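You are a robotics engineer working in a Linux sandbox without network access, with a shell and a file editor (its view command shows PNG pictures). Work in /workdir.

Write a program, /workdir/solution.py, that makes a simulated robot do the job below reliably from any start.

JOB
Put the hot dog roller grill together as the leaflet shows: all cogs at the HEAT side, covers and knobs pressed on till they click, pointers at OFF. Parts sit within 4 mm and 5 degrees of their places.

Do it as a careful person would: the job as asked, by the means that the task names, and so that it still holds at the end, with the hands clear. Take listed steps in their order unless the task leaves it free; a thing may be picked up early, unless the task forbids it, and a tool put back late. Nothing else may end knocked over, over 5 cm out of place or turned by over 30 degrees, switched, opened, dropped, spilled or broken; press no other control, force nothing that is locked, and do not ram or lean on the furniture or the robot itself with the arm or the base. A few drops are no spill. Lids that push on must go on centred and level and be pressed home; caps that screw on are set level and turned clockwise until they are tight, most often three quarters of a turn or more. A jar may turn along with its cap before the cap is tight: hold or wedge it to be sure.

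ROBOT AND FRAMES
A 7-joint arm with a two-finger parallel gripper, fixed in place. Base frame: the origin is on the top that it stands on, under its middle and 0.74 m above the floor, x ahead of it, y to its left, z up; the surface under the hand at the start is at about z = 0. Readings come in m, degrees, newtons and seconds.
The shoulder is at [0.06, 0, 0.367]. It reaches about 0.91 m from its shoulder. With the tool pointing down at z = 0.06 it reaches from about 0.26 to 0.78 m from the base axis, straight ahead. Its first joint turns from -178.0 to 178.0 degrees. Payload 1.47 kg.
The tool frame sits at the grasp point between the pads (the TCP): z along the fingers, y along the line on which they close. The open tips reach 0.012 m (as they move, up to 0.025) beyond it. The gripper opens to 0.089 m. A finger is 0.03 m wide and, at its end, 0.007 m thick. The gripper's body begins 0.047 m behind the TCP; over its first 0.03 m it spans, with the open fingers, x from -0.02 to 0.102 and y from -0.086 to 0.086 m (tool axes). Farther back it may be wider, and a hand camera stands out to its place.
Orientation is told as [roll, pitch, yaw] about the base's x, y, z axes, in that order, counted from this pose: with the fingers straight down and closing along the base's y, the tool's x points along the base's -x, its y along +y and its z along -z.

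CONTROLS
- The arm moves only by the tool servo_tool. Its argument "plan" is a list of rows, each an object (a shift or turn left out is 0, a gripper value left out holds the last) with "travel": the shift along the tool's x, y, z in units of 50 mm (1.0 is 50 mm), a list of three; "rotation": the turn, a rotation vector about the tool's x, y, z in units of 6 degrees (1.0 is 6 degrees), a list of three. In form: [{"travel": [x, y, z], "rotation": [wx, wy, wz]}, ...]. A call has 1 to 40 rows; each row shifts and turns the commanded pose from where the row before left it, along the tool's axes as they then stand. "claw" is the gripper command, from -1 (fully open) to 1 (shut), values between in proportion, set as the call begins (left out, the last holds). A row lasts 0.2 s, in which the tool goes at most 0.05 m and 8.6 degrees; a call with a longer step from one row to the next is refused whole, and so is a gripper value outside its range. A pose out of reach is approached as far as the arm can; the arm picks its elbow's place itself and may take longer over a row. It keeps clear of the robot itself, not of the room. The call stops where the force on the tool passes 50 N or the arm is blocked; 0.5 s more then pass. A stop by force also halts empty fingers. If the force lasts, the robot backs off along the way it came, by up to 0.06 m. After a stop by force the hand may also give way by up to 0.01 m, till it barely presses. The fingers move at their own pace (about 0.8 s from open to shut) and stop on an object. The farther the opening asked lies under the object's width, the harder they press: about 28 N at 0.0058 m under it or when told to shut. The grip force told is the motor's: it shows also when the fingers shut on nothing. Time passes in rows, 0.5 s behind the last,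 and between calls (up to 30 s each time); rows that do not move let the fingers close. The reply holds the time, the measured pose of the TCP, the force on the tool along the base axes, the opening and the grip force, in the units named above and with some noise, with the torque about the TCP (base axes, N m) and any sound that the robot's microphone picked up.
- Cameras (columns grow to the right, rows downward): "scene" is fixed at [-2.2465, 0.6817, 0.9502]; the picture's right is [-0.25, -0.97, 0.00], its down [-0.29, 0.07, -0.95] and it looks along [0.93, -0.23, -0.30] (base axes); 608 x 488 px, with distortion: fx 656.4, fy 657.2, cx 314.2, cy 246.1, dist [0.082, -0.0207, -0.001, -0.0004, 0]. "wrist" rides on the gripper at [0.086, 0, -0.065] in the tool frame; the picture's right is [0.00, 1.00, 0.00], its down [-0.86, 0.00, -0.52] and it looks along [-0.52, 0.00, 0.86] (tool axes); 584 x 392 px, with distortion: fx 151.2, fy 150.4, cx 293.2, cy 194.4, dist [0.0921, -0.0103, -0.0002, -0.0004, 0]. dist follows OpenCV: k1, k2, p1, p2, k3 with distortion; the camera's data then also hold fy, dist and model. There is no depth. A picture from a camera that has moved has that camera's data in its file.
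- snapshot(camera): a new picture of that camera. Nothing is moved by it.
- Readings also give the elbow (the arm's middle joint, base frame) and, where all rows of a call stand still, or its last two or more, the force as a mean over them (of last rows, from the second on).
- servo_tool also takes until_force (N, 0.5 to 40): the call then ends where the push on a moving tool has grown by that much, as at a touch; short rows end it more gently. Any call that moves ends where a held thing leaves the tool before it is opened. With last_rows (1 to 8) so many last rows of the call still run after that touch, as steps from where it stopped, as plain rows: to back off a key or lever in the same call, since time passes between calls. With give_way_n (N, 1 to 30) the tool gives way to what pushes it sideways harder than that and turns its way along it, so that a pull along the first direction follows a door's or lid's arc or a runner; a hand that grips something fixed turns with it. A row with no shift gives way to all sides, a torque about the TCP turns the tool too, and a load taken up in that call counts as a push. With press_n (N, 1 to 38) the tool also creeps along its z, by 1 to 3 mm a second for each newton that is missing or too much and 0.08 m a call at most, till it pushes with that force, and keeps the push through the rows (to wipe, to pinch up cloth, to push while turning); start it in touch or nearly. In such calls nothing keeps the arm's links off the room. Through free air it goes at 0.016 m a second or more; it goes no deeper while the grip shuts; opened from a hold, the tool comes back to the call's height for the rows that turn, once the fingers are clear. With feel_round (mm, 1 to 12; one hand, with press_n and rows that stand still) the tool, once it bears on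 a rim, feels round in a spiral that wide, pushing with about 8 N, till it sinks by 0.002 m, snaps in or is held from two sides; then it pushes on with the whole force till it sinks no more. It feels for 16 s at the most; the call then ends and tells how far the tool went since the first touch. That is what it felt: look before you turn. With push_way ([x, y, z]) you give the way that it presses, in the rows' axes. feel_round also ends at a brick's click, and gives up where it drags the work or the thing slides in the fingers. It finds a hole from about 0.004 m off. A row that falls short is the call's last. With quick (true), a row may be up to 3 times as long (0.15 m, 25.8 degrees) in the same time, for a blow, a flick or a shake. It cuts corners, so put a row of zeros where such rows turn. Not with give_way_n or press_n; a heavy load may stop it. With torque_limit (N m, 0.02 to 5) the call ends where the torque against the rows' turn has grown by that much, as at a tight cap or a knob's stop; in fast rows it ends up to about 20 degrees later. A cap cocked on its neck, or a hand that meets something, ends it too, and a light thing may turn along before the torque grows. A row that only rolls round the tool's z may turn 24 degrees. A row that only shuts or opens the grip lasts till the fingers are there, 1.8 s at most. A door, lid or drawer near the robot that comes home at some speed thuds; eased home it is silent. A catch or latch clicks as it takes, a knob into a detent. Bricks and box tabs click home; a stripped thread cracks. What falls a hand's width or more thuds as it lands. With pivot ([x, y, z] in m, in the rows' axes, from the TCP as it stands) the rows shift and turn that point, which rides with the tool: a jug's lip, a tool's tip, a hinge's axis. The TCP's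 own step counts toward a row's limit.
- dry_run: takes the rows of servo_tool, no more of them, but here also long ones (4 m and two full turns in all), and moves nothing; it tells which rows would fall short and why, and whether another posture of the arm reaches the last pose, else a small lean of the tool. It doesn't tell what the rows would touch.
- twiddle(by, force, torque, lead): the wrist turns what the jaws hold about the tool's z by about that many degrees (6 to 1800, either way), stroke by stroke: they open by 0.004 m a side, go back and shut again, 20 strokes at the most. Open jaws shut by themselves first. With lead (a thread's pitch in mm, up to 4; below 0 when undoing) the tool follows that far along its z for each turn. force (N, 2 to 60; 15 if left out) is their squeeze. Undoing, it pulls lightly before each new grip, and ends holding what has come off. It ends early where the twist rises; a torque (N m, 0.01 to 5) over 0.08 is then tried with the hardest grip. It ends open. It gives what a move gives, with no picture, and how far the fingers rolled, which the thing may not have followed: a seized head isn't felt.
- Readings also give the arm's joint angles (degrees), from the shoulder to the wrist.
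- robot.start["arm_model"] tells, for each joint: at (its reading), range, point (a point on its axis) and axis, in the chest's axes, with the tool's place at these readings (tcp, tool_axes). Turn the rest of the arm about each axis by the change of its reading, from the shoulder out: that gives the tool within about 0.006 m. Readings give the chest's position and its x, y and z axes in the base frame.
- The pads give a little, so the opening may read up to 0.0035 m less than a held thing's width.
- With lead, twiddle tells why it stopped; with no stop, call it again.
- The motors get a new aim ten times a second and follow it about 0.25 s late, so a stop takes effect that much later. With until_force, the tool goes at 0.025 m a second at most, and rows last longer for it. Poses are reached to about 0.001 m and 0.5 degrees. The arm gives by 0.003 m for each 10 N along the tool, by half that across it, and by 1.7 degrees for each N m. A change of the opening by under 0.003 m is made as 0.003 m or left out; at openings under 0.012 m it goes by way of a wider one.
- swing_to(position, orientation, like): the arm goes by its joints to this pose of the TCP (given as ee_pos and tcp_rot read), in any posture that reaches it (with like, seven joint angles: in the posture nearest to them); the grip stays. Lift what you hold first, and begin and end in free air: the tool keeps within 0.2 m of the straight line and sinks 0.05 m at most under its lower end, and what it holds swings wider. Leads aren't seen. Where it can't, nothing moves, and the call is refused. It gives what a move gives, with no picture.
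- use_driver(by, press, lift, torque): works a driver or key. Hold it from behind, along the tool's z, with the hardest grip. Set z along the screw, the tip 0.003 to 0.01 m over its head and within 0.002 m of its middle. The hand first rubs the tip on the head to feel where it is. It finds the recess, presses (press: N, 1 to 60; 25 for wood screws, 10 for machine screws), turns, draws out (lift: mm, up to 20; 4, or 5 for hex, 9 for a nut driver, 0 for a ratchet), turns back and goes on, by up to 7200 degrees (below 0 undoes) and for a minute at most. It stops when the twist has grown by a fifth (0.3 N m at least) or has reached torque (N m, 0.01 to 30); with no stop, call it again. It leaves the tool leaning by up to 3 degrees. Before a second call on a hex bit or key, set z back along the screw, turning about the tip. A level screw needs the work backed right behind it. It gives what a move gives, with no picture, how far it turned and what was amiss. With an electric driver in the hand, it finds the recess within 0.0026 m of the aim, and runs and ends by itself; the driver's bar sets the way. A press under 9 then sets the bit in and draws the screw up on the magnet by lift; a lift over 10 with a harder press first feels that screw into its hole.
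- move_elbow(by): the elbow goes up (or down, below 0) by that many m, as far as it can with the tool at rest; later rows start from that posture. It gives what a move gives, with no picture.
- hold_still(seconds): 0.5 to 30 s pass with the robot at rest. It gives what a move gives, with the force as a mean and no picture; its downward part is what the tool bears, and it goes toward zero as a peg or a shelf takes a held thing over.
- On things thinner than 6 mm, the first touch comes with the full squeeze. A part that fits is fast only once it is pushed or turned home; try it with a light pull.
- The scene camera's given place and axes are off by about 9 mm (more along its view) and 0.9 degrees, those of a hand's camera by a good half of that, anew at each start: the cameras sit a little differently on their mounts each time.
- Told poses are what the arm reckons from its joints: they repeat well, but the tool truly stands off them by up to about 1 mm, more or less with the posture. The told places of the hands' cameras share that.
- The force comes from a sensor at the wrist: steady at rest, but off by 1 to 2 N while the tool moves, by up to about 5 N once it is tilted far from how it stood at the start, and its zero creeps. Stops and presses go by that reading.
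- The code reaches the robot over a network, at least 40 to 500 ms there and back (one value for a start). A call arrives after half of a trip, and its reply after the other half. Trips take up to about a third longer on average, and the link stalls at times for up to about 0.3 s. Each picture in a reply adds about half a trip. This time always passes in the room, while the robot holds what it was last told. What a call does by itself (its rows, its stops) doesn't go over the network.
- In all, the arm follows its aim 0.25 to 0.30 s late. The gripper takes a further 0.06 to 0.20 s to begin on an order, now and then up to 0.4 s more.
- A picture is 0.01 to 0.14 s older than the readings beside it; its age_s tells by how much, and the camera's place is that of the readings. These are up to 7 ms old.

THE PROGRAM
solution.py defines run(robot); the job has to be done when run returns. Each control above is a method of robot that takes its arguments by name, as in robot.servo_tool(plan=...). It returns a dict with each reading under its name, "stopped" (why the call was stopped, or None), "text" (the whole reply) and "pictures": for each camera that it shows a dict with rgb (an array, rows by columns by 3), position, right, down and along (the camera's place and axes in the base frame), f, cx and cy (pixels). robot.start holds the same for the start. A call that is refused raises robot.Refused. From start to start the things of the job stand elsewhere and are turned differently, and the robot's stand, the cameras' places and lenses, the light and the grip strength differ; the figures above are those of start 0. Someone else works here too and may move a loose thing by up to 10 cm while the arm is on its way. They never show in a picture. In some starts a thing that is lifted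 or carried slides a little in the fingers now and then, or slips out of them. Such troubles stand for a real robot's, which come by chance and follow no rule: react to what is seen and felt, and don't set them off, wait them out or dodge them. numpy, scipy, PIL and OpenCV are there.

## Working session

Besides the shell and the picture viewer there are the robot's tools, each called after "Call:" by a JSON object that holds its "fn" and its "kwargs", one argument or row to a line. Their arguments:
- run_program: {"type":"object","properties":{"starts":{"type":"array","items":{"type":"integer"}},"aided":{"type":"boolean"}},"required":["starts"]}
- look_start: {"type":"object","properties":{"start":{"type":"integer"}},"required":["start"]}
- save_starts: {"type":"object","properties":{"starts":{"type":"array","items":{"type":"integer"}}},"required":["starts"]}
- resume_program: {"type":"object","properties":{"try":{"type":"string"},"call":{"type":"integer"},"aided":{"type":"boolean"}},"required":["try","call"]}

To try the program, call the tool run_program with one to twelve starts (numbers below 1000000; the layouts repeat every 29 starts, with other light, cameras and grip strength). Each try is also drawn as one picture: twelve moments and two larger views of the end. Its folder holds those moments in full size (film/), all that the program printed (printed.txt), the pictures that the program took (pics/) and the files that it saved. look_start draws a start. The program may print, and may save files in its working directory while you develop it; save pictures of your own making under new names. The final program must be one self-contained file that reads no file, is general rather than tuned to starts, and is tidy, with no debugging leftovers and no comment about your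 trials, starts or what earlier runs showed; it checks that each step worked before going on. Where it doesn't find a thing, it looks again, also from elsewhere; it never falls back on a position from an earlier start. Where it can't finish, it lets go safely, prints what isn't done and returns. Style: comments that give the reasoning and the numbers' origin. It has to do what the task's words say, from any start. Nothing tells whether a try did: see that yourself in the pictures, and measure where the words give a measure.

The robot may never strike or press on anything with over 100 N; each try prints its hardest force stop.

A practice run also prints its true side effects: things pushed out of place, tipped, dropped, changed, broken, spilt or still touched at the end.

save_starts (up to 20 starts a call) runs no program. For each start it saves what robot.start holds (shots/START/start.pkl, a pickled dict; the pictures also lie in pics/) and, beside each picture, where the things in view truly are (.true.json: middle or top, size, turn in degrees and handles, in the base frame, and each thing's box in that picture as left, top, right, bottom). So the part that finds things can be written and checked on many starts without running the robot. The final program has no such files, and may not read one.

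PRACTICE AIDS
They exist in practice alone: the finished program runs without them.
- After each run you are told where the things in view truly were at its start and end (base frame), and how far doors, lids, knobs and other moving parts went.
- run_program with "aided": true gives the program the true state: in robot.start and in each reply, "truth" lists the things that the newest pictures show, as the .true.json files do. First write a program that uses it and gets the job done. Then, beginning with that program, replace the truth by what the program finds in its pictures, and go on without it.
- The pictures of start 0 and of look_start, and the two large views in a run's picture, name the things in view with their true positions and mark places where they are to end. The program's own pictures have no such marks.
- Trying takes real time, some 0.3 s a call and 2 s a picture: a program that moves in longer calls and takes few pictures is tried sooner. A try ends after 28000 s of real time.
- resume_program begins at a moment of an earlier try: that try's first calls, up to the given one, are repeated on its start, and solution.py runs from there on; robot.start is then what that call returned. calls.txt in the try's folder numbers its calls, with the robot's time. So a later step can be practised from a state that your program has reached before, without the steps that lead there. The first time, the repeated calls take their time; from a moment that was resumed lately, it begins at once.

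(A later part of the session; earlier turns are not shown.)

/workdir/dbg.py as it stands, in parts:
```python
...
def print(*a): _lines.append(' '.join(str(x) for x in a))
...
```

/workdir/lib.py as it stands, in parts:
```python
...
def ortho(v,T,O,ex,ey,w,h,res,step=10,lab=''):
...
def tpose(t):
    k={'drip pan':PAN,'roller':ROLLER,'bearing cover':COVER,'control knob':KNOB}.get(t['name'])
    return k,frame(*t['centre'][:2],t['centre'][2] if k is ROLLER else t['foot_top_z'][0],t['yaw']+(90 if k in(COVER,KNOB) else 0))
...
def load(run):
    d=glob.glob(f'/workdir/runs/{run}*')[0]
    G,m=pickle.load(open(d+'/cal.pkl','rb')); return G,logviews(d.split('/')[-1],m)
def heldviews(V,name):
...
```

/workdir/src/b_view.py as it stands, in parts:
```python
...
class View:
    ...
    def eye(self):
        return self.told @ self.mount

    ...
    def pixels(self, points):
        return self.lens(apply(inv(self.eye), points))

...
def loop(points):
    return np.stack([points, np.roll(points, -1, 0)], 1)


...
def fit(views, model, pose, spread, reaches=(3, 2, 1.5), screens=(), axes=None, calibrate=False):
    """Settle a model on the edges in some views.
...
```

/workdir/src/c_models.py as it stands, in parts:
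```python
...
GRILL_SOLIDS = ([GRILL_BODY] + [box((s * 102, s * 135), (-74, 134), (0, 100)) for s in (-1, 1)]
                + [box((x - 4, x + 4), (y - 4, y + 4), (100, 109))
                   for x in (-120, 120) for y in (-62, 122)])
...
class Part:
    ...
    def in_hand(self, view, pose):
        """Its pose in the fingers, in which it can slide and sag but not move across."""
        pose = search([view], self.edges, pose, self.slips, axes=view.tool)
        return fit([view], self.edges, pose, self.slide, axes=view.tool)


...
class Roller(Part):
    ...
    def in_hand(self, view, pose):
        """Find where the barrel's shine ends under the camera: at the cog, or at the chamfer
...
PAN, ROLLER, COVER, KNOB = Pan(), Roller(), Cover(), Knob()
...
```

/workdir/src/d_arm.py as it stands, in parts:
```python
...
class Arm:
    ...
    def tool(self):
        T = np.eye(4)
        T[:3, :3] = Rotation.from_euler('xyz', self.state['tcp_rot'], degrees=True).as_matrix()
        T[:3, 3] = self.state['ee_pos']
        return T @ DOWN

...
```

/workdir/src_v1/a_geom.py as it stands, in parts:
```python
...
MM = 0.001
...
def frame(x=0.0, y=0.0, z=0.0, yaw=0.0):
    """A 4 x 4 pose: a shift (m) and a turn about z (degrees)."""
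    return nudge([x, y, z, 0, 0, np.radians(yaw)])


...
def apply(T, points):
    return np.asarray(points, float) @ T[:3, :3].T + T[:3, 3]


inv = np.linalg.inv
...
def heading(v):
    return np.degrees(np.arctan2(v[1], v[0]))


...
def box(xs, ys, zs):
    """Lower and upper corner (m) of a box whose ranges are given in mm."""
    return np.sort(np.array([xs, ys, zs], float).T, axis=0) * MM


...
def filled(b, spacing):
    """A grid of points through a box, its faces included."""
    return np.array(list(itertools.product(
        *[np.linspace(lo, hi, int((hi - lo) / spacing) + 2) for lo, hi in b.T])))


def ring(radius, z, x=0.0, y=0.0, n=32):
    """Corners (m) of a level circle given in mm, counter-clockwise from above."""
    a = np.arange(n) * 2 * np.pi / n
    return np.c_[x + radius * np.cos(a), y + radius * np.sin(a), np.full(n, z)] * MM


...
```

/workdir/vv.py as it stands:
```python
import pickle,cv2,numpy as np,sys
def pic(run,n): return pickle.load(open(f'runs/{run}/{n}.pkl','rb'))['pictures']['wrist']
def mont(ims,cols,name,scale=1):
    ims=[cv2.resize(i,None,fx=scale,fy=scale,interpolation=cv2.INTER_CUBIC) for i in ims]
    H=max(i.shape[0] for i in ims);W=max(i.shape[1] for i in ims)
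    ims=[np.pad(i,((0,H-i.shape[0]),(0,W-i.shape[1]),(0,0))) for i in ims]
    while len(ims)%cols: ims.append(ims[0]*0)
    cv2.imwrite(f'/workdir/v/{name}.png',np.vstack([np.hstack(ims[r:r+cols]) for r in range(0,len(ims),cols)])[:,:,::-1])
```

View /workdir/v/r1.png

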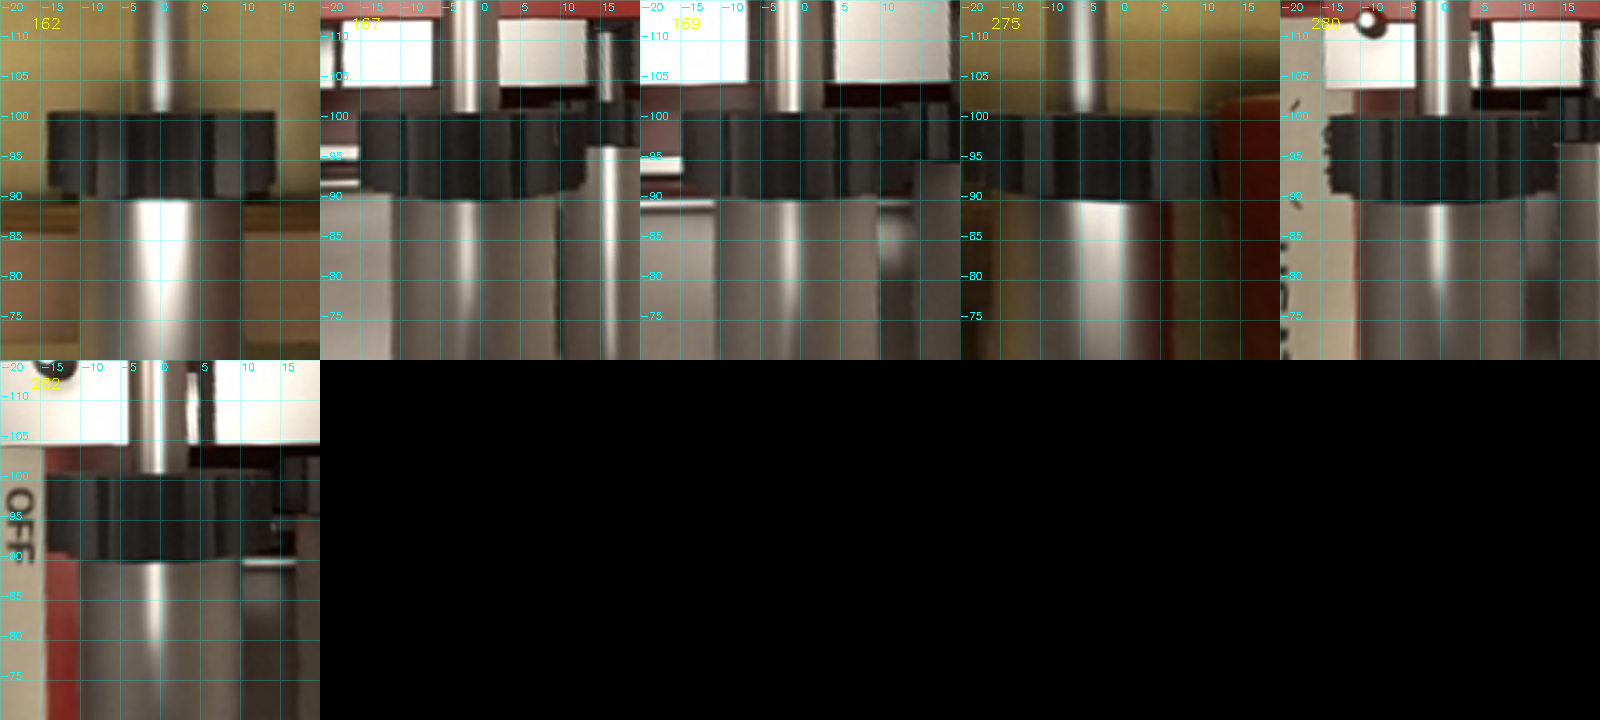

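View /workdir/v/r2.png

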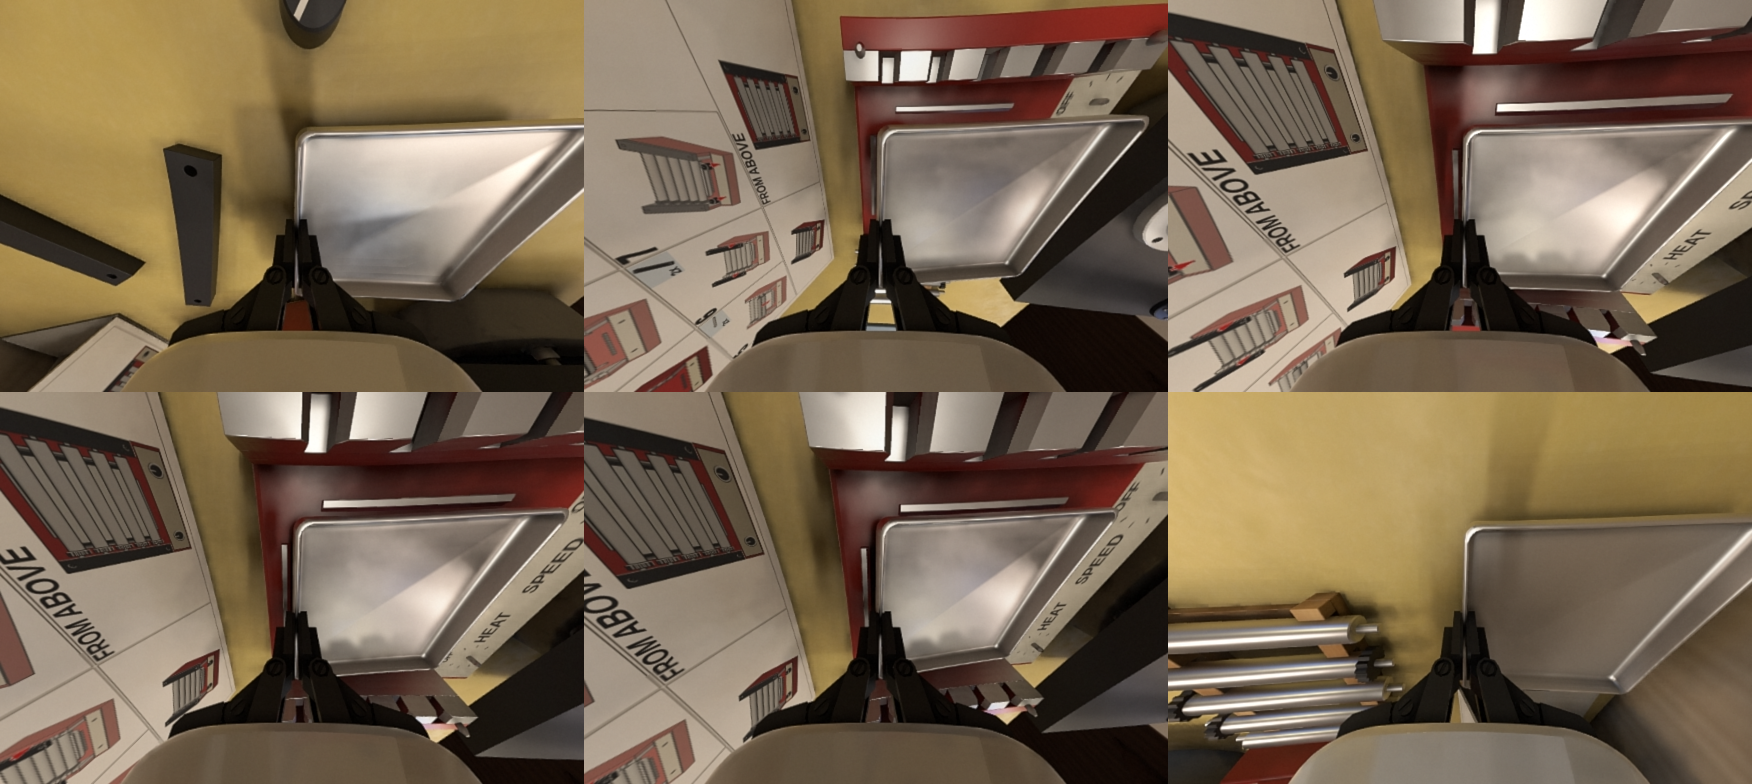

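```bash
cd /workdir && cat > t12.py <<'E'
from lib import *
G,V=load('017_start35')
ims=[]
for i,v,p,t in heldviews(V,'roller'):
    if apply(inv(p),v.eye[:3,3])[0]>0 and len(ims)<10: 
        q,s=ROLLER.in_hand(v,p); ims.append(ortho(v,p,(120,16,11),(0,-1,0),(-1,0,0),32,32,0.1,5,f'{i} {(inv(p)@q)[0,3]*1000:.1f}'))
mont(ims,5,'r1')
for ch in ('warmth','tint'):
  PAN.edges=lambda M:[(ch,loop(PAN.rim),3*MM,[])]
  print(ch)
  for run in ('017_start30','017_start35'):
    G,V=load(run)
    for i,v in list(V.items())[8:24]:
        T=[t for t in v.truth or [] if t['name']=='drip pan']
        if not T or T[0]['tilt']>0 or np.linalg.norm(np.array(T[0]['centre'])-v.tool[:3,3])>0.2: continue
        p=tpose(T[0])[1]; p[2,3]=round(p[2,3],2); q,s=fit([v],PAN.edges,p,(5,5,0,0,0,5),screens=[(G,b) for b in GRILL_SOLIDS[1:3]])
        print('  ',i,round(p[2,3],2),(v.tool[:3,:3].T@(q-p)[:3,3]*1000).round(1),round(heading((inv(p)@q)[:,0]),1),round(s,2),end=';')
    print()
E
python3 t12.py
```

```text
warmth
   28 0.0 [-1.8 -0.1  0. ] 0.1 0.99;   31 0.0 [-2.   0.1  0. ] -0.0 0.93;   59 0.0 [-2.9 -0.4  0. ] -0.2 0.94;   78 0.0 [-1.3 -1.2 -0. ] -0.0 0.99;   81 0.0 [-1.5 -1.5 -0. ] -0.2 0.78;
   29 0.0 [-1.1 -0.6 -0. ] 0.5 0.71;   32 0.0 [-1.  -0.5 -0. ] 0.5 0.57;   93 0.0 [-1.4 -0.2  0. ] 0.3 0.86;   96 0.0 [-1.  -0.4 -0. ] 0.5 0.67;
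tint
   28 0.0 [-1.6 -0.   0. ] -0.0 0.98;   31 0.0 [-1.2  0.4  0. ] -0.3 0.88;   59 0.0 [-2.6 -0.3  0. ] 0.0 0.99;   78 0.0 [-0.9 -1.1 -0. ] -0.1 0.99;   81 0.0 [-1.6 -1.1 -0. ] -0.0 0.93;
   29 0.0 [-0.3 -0.4 -0. ] 0.5 0.98;   32 0.0 [-0.7 -0.3 -0. ] 0.5 0.92;   93 0.0 [-0.6 -0.2  0. ] 0.5 1.0;   96 0.0 [-1.   0.2 -0. ] 0.4 0.81;
```

View /workdir/v/r1.png

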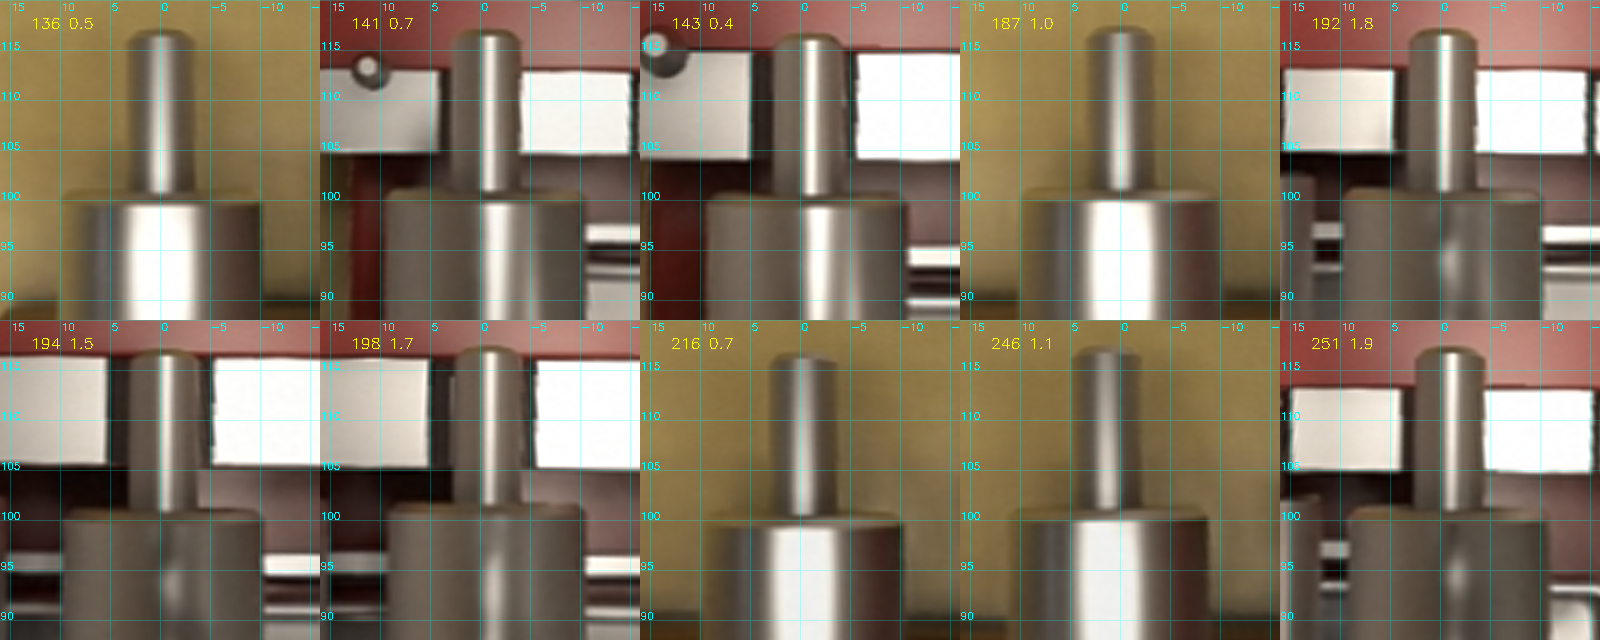

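```bash
cd /workdir && cat > t12.py <<'E'
from lib import *
ims=[]
for run in ('017_start30','017_start35'):
    G,V=load(run)
    for i,v in V.items():
        T=[t for t in v.truth or [] if t['name']=='control knob' and t['tilt']<5 and np.hypot(*(np.array(t['centre'])-v.tool[:3,3])[:2])<0.03]
        if T:
            t=T[0]; p=frame(*t['centre'],t['yaw']+90)@frame(z=-0.01)
            im=ortho(v,p,(22,22,20),(0,-1,0),(-1,0,0),44,44,0.16,22,f'{i} {heading(apply(inv(p),v.eye[:3,3])):.0f}')
            ims.append(np.clip(im*1.5,0,255).astype(np.uint8))
mont(ims[:28],7,'r1')
E
python3 t12.py
```

```text
(no output)
```

View /workdir/v/r1.png

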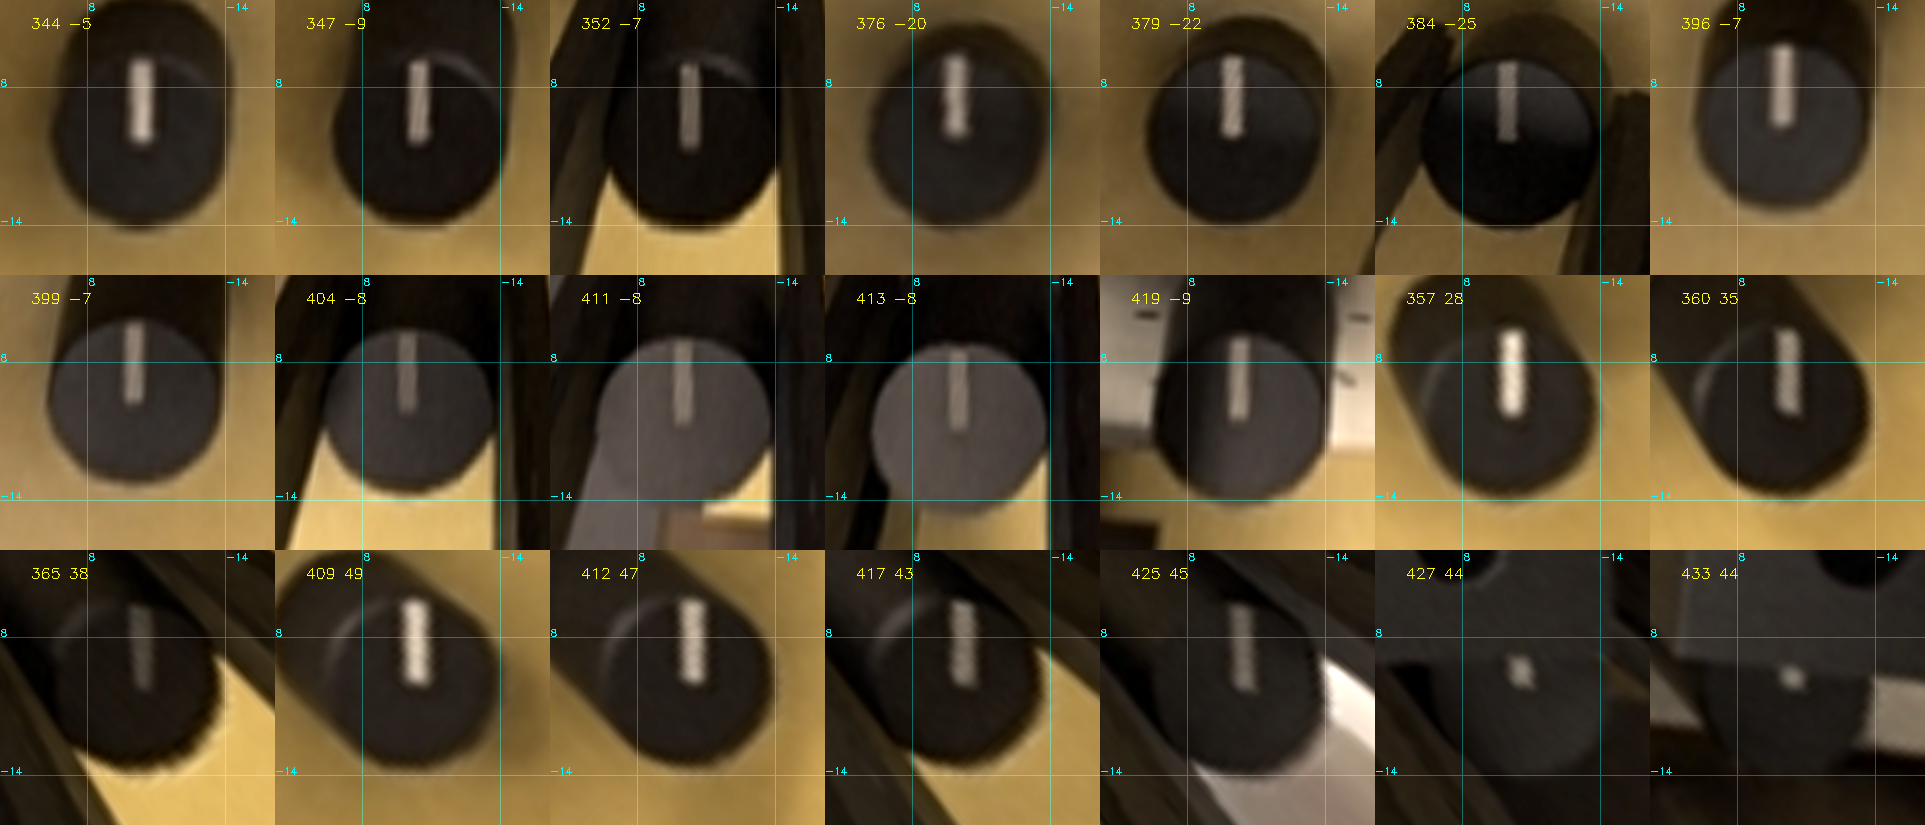

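```bash
cd /workdir && cat > t15.py <<'E'
from lib import *
from scipy.optimize import least_squares
BAR=filled(box((0.3,12.7),(-1.3,1.3),(20.4,20.4)),0.0006)
def pointing(view,pose,R=11.5):
    mask=np.zeros(view.rgb.shape[:2],np.uint8)
    cv2.fillConvexPoly(mask,(view.pixels(apply(pose,ring(R,20)))*16).round().astype(np.int32),1,shift=4)
    at=np.argwhere(mask)[:,::-1]; light=view.channels['red'][mask>0]
    def misfit(p):
        uv=view.pixels(apply(pose@frame(p[0]*MM,p[1]*MM,0,p[2]),BAR))
        bar=np.exp(-((at[:,None]-uv)**2).sum(-1)/(2*p[3]**2)).sum(1)
        A=np.c_[bar,np.ones(len(at)),at-at.mean(0)]
        return A@np.linalg.lstsq(A,light,rcond=None)[0]-light
    r=least_squares(misfit,[0,0,0,1.0],x_scale=[1,1,5,.3])
    cov=np.linalg.inv(r.jac.T@r.jac)*np.mean(r.fun**2)
    return r.x,np.sqrt(cov[2,2]),1-r.fun.var()/light.var()
if __name__=='__main__':
  for run in sys.argv[1:]:
    G,V=load(run)
    for i,v in V.items():
        T=[t for t in v.truth or [] if t['name']=='control knob' and t['tilt']<5 and np.hypot(*(np.array(t['centre'])-v.tool[:3,3])[:2])<0.03]
        if T:
            t=T[0]; p=frame(*t['centre'],t['yaw']+90)@frame(z=-0.01)
            x,s,r2=pointing(v,p); q,_=fit([v],KNOB.edges,p,(5,5,0,0,0,5))
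            print(i,round(heading(apply(inv(p),v.eye[:3,3]))),x.round(1),round(s,1),round(r2,2),'edge',round(heading((inv(p)@q)[:,0]),1))
E
python3 t15.py 017_start30 017_start35
```

```text
344 -5 [-0.3 -0.7  0.1  0.6] 0.1 1.0 edge -0.7
347 -9 [-0.1 -1.  -0.7  0.5] 0.1 0.99 edge 1.1
352 -7 [-0.7 -0.5  0.3  0.6] 0.1 0.98 edge 0.2
376 -20 [0.4 1.  0.  0.5] 0.3 0.98 edge -0.8
379 -22 [ 0.4  0.7 -0.1  0.5] 0.2 0.98 edge -0.1
384 -25 [-0.2  0.7 -0.1  0.6] 0.4 0.91 edge 0.6
396 -7 [ 2.3  0.8 -0.7  0.6] 0.7 0.9 edge 0.0
399 -7 [ 2.2  0.6 -0.5  0.6] 0.6 0.82 edge 0.1
404 -8 [1.  0.6 0.8 0.5] 0.3 0.93 edge 0.4
411 -8 [-1.1  0.5  0.8  0.5] 0.3 0.93 edge 1.1
413 -8 [-2.3  0.5  0.9  0.5] 0.6 0.69 edge 1.8
419 -9 [-0.7 -0.2 -0.7  0.7] 0.4 0.94 edge 1.0
357 28 [0.3 0.2 0.  0.6] 0.1 0.99 edge -1.9
360 35 [0.6 0.1 0.1 0.6] 0.3 0.97 edge -2.9
365 38 [ 0.6 -0.5  2.7  0.5] 0.4 0.92 edge -2.9
409 49 [ 1.1 -0.5  1.2  0.6] 0.2 0.99 edge -0.4
412 47 [ 1.3 -0.6  0.5  0.6] 0.2 0.99 edge -2.8
417 43 [ 1.2  0.4 -0.3  0.7] 0.5 0.91 edge -3.0
425 45 [ 0.2 -0.7  3.1  0.5] 0.2 0.97 edge -0.1
427 44 [-0.8 -3.1 30.7  1. ] 1.8 0.53 edge -0.6
433 44 [ 0.4 -2.7 52.7  0.6] 1.6 0.65 edge -0.9
```

```bash
cd /workdir && grep -E "^  #(22[0-9]|23[0-9]) " runs/017_start30/trace.txt | grep -v snap | sed 's/ F\[[^]]*\] M\[[^]]*\]//' | cut -c1-200 | tail -16; python3 - <<'E'
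import pickle
L=pickle.load(open('/workdir/runs/017_start30/log.pkl','rb'))
print([ (j['range']) for j in L[0][2]['arm_model']['joints']] if 'joints' in L[0][2]['arm_model'] else L[0][2]['arm_model'])
E
grep -h -o "q\[[^]]*\].*out of reach.*" runs/0*/trace.txt | cut -c1-200 | head -20
```

```text
  #220 servo plan=3 t330 [-118.7 -380.0 340.0] [0.1 19.9 65.0] g88.8 q[-112 -24 -3 145 -2 39 1]  
  #222 swing  t341 [139.7 -336.1 284.9] [-0.6 13.3 99.2] g88.8 q[-77 -32 0 157 -0 41 5]  
  #223 swing  t342 [273.1 -168.6 230.0] [-0.8 6.9 133.3] g88.8 q[-38 -40 -0 169 -0 43 9]  
  #224 servo plan=8 t346 [257.4 0.2 175.4] [0.0 0.0 167.7] g88.8 q[42 -67 -58 177 -57 69 51]  
  #225 servo plan=3 t347 [257.5 -0.0 175.5] [0.0 0.0 167.6] g88.8 q[42 -67 -58 177 -57 69 51]  
  #226 servo plan=4 t348 [256.8 -0.9 141.9] [0.0 0.0 167.6] g88.8 q[43 -60 -68 178 -67 60 53]  
  #228 servo plan=1 claw=0.19 t350 [256.9 -0.8 141.9] [0.0 0.0 167.6] g36.0 q[43 -60 -68 178 -67 60 53]  
  #229 servo plan=5 t351 [258.5 3.0 76.4] [0.1 -0.1 165.9] g36.0 q[66 -42 -98 173 -90 42 70]  
  #231 servo plan=3 t353 [257.0 -0.8 72.2] [0.0 -0.2 166.7] g36.0 q[66 -42 -100 173 -92 41 69]  
  #232 servo plan=8 until=5 t355 [256.8 -0.7 41.6] [0.0 -0.2 166.7] g36.0 q[78 -46 -115 169 -104 43 77]  
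  #233 servo plan=1 claw=1.0 t356 [256.7 -0.6 41.6] [0.0 -0.2 166.7] g22.8 q[78 -46 -115 169 -104 43 77]  
  #234 servo plan=7 t358 [257.4 -0.8 61.7] [0.0 -0.2 166.7] g22.8 q[72 -42 -106 172 -96 41 72]  
  #236 servo plan=6 t360 [286.5 -7.5 61.9] [0.0 -0.1 166.6] g22.8 q[77 -44 -107 167 -93 42 71]  
  #237 servo plan=6 t362 [286.0 -7.5 175.0] [0.0 0.0 166.7] g22.8 q[47 -59 -62 171 -58 63 52]  
  #238 swing  t366 [228.2 -212.7 174.7] [0.0 0.0 -86.4] g22.8 q[-6 -34 -53 165 -40 44 -117]  
  #239 servo plan=3 t367 [228.4 -212.6 174.8] [0.0 0.0 -86.4] g22.8 q[-6 -34 -53 165 -40 44 -117]  
{'at': [78.53, -47.71, -60.12, 135.24, -41.12, 77.47, -140.08], 'range': [[-175.0, 175.0], [-116.0, 118.0], [-175.0, 175.0], [-3.0, 181.0], [-175.0, 175.0], [-95.0, 178.0], [-175.0, 175.0]], 'point': [[0.06, 0.0, 0.0], [0.06, 0.0, 0.0], [0.0169, -0.2124, 0.1972], [0.065, -0.2042, 0.2166], [0.3642, -0.0212, 0.1988], [0.3642, -0.0212, 0.1988], [0.4225, 0.0273, 0.1016]], 'axis': [[0.0, 0.0, 1.0], [-0.98, 0.1988, 0.0], [-0.147, -0.7249, 0.6729], [-0.3722, 0.6709, 0.6414], [0.7497, 0.6247, -0.2184], [-0.6403, 0.7682, -0.0006], [-0.0008, -0.0014, -1.0]], 'slides': [False, False, False, False, False, False, False], 'tcp': [0.4224, 0.0271, -0.0482], 'tool_axes': [[-1.0, 0.0019, 0.0008], [0.0019, 1.0, -0.0014], [-0.0008, -0.0014, -1.0]]}
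q[-144 -2 56 168 5 13 176]  {'out of reach, approached as far as the arm can': 'row 4 (row 4: joint 7 at its end (1 is at the shoulder); short by 0.023 m and 0.0 degrees)'}
q[-117 -39 24 181 28 34 59]  {'out of reach, approached as far as the arm can': "row 1 (row 1: the arm would meet the robot's body; short by 0.011 m and 0.0 degrees)"}
q[-14 -47 23 181 23 46 -1]  {'out of reach, approached as far as the arm can': "row 1 (row 1: the arm would meet the robot's body; short by 0.01 m and 0.0 degrees)"}
```

```bash
cd /workdir && python3 - <<'E'
from lib import *
G,V=load('017_start35'); last=None
for i,v in V.items():
    t=[t for t in v.truth or [] if t['name']=='grill leaflet']
    if t and t[0]['centre']!=last: last=t[0]['centre']; print(i,last,t[0]['yaw'])
for f in sorted(glob.glob('runs/*/log.pkl')):
    L=pickle.load(open(f,'rb')); D=[o for n,k,o in L if n=='dry_run']
    if D: print(f,len(D)); print(D[0]); print([d for d in D if 'short' in d['text']][:1]); break
E
grep -E "^  #(5[0-9]|6[0-9]|7[0-3]) " runs/017_start35/trace.txt | grep -v snap | cut -c1-150
```

```text
0 [0.58, 0.074, 0.133] -86.0
76 [0.584, 0.075, 0.133] -87.0
  #50 servo plan=13 until=6 give_=2 t96 [395.5 36.2 88.8] [8.5 0.6 96.5] F[0.5 0.3 0.2] M[-0.02 -0.07 -0.03] g3.2 q[9 12 -2 149 -0 28 90] stopped in r
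  #51 servo plan=3 t98 [394.2 35.1 98.4] [8.3 0.3 96.4] F[2.9 1.0 -1.3] M[0.06 -0.17 -0.20] g3.6 q[8 10 -2 149 0 29 90]  
  #53 servo plan=3 t100 [391.6 34.4 95.1] [13.1 -0.7 95.8] F[0.0 0.2 -1.6] M[-0.02 -0.08 0.01] g3.6 q[8 13 -2 145 2 35 88]  
  #54 servo plan=13 until=6 give_=2 t102 [392.3 35.2 87.6] [13.1 -0.2 95.7] F[-0.5 0.3 0.4] M[0.01 -0.05 0.01] g3.2 q[8 14 -2 145 2 34 89] stopped in 
  #55 servo plan=5 t105 [392.0 35.3 175.0] [13.0 -0.2 95.7] F[0.0 -0.1 -1.5] M[0.01 -0.09 0.00] g3.6 q[8 -1 -2 144 0 50 90]  
  #56 swing  t107 [449.6 41.6 257.3] [6.8 0.0 95.7] F[-0.2 0.0 -1.7] M[0.01 -0.10 0.00] g3.6 q[8 -5 -2 133 -0 58 90]  
  #57 swing  t108 [507.7 47.4 339.5] [0.1 0.0 95.7] F[-0.5 0.3 -1.3] M[-0.04 -0.16 0.01] g3.6 q[8 -4 -2 119 -0 65 90]  
  #58 servo plan=3 t110 [507.8 47.4 340.0] [0.1 0.0 95.8] F[-0.2 0.1 -1.5] M[-0.01 -0.11 0.01] g3.6 q[8 -4 -2 119 -0 65 90]  
  #59 swing  t113 [379.3 317.3 340.4] [-0.2 -0.3 -90.7] F[-0.2 0.1 -1.4] M[-0.02 0.03 0.01] g3.6 q[41 -4 4 119 0 65 -45]  
  #60 servo plan=3 t115 [379.2 317.2 340.1] [0.1 0.1 -90.7] F[-0.1 -0.1 -1.8] M[0.01 0.05 0.00] g3.6 q[41 -4 4 120 0 65 -45]  
  #61 swing  t116 [429.7 367.8 257.1] [6.6 -0.3 -90.6] F[-0.4 -0.8 -1.5] M[0.11 0.01 0.02] g3.6 q[42 11 5 116 -8 48 -38]  
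  #62 swing  t118 [480.7 416.9 174.9] [13.2 -1.0 -90.7] F[-0.5 -0.2 -1.5] M[0.02 0.00 0.02] g3.6 q[53 29 -6 107 -13 37 -32]  
  #63 servo plan=3 t119 [480.3 416.9 174.8] [13.2 -1.0 -90.7] F[-0.5 -0.3 -1.5] M[0.04 0.00 0.02] g3.6 q[53 29 -6 107 -13 37 -32]  
  #64 servo plan=6 t121 [480.0 417.1 64.7] [13.2 -1.0 -90.7] F[-0.3 -0.2 -1.3] M[0.02 0.02 0.01] g3.6 q[53 43 -6 106 -15 25 -28]  
  #65 servo plan=26 until=4 t125 [481.2 417.8 38.2] [13.3 -0.3 -90.6] F[-0.2 -0.3 -0.2] M[0.10 -0.01 0.01] g3.2 q[52 46 -6 104 -15 21 -28] stopped in 
  #66 servo plan=1 claw=0.68 t127 [480.7 417.4 38.2] [12.9 -0.7 -90.6] F[-0.4 -0.2 -0.2] M[0.02 -0.08 0.02] g14.0 q[52 46 -6 104 -15 22 -28]  
  #67 servo plan=7 t129 [480.5 417.1 83.1] [12.9 -0.7 -90.6] F[-0.2 -0.1 -0.4] M[-0.01 -0.05 0.00] g14.0 q[52 40 -5 106 -15 26 -29]  
  #68 servo plan=6 t132 [480.3 417.3 174.9] [12.9 -0.7 -90.6] F[-0.3 -0.1 -0.4] M[0.01 -0.06 0.01] g14.0 q[51 29 -4 107 -14 37 -31]  
  #69 servo plan=1 claw=-1.0 t134 [480.3 417.3 174.7] [12.9 -0.7 -90.6] F[0.1 -0.2 -0.5] M[0.02 -0.02 0.02] g88.4 q[51 29 -4 107 -14 37 -31]  
  #70 swing  t135 [285.6 430.5 237.8] [8.0 6.0 -95.2] F[-0.1 -0.4 -0.3] M[0.05 -0.02 0.02] g88.4 q[69 5 -5 130 -8 37 -14]  
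  #71 swing  t137 [127.2 373.8 300.5] [0.1 8.1 -100.2] F[0.1 0.1 -0.2] M[0.00 0.00 0.01] g88.4 q[82 -22 -2 145 -1 48 1]  
  #72 servo plan=3 t138 [127.5 374.0 299.8] [0.0 7.9 -100.2] F[0.1 -0.1 -0.3] M[0.02 0.01 0.00] g88.4 q[82 -21 -2 145 -1 48 1]  
```

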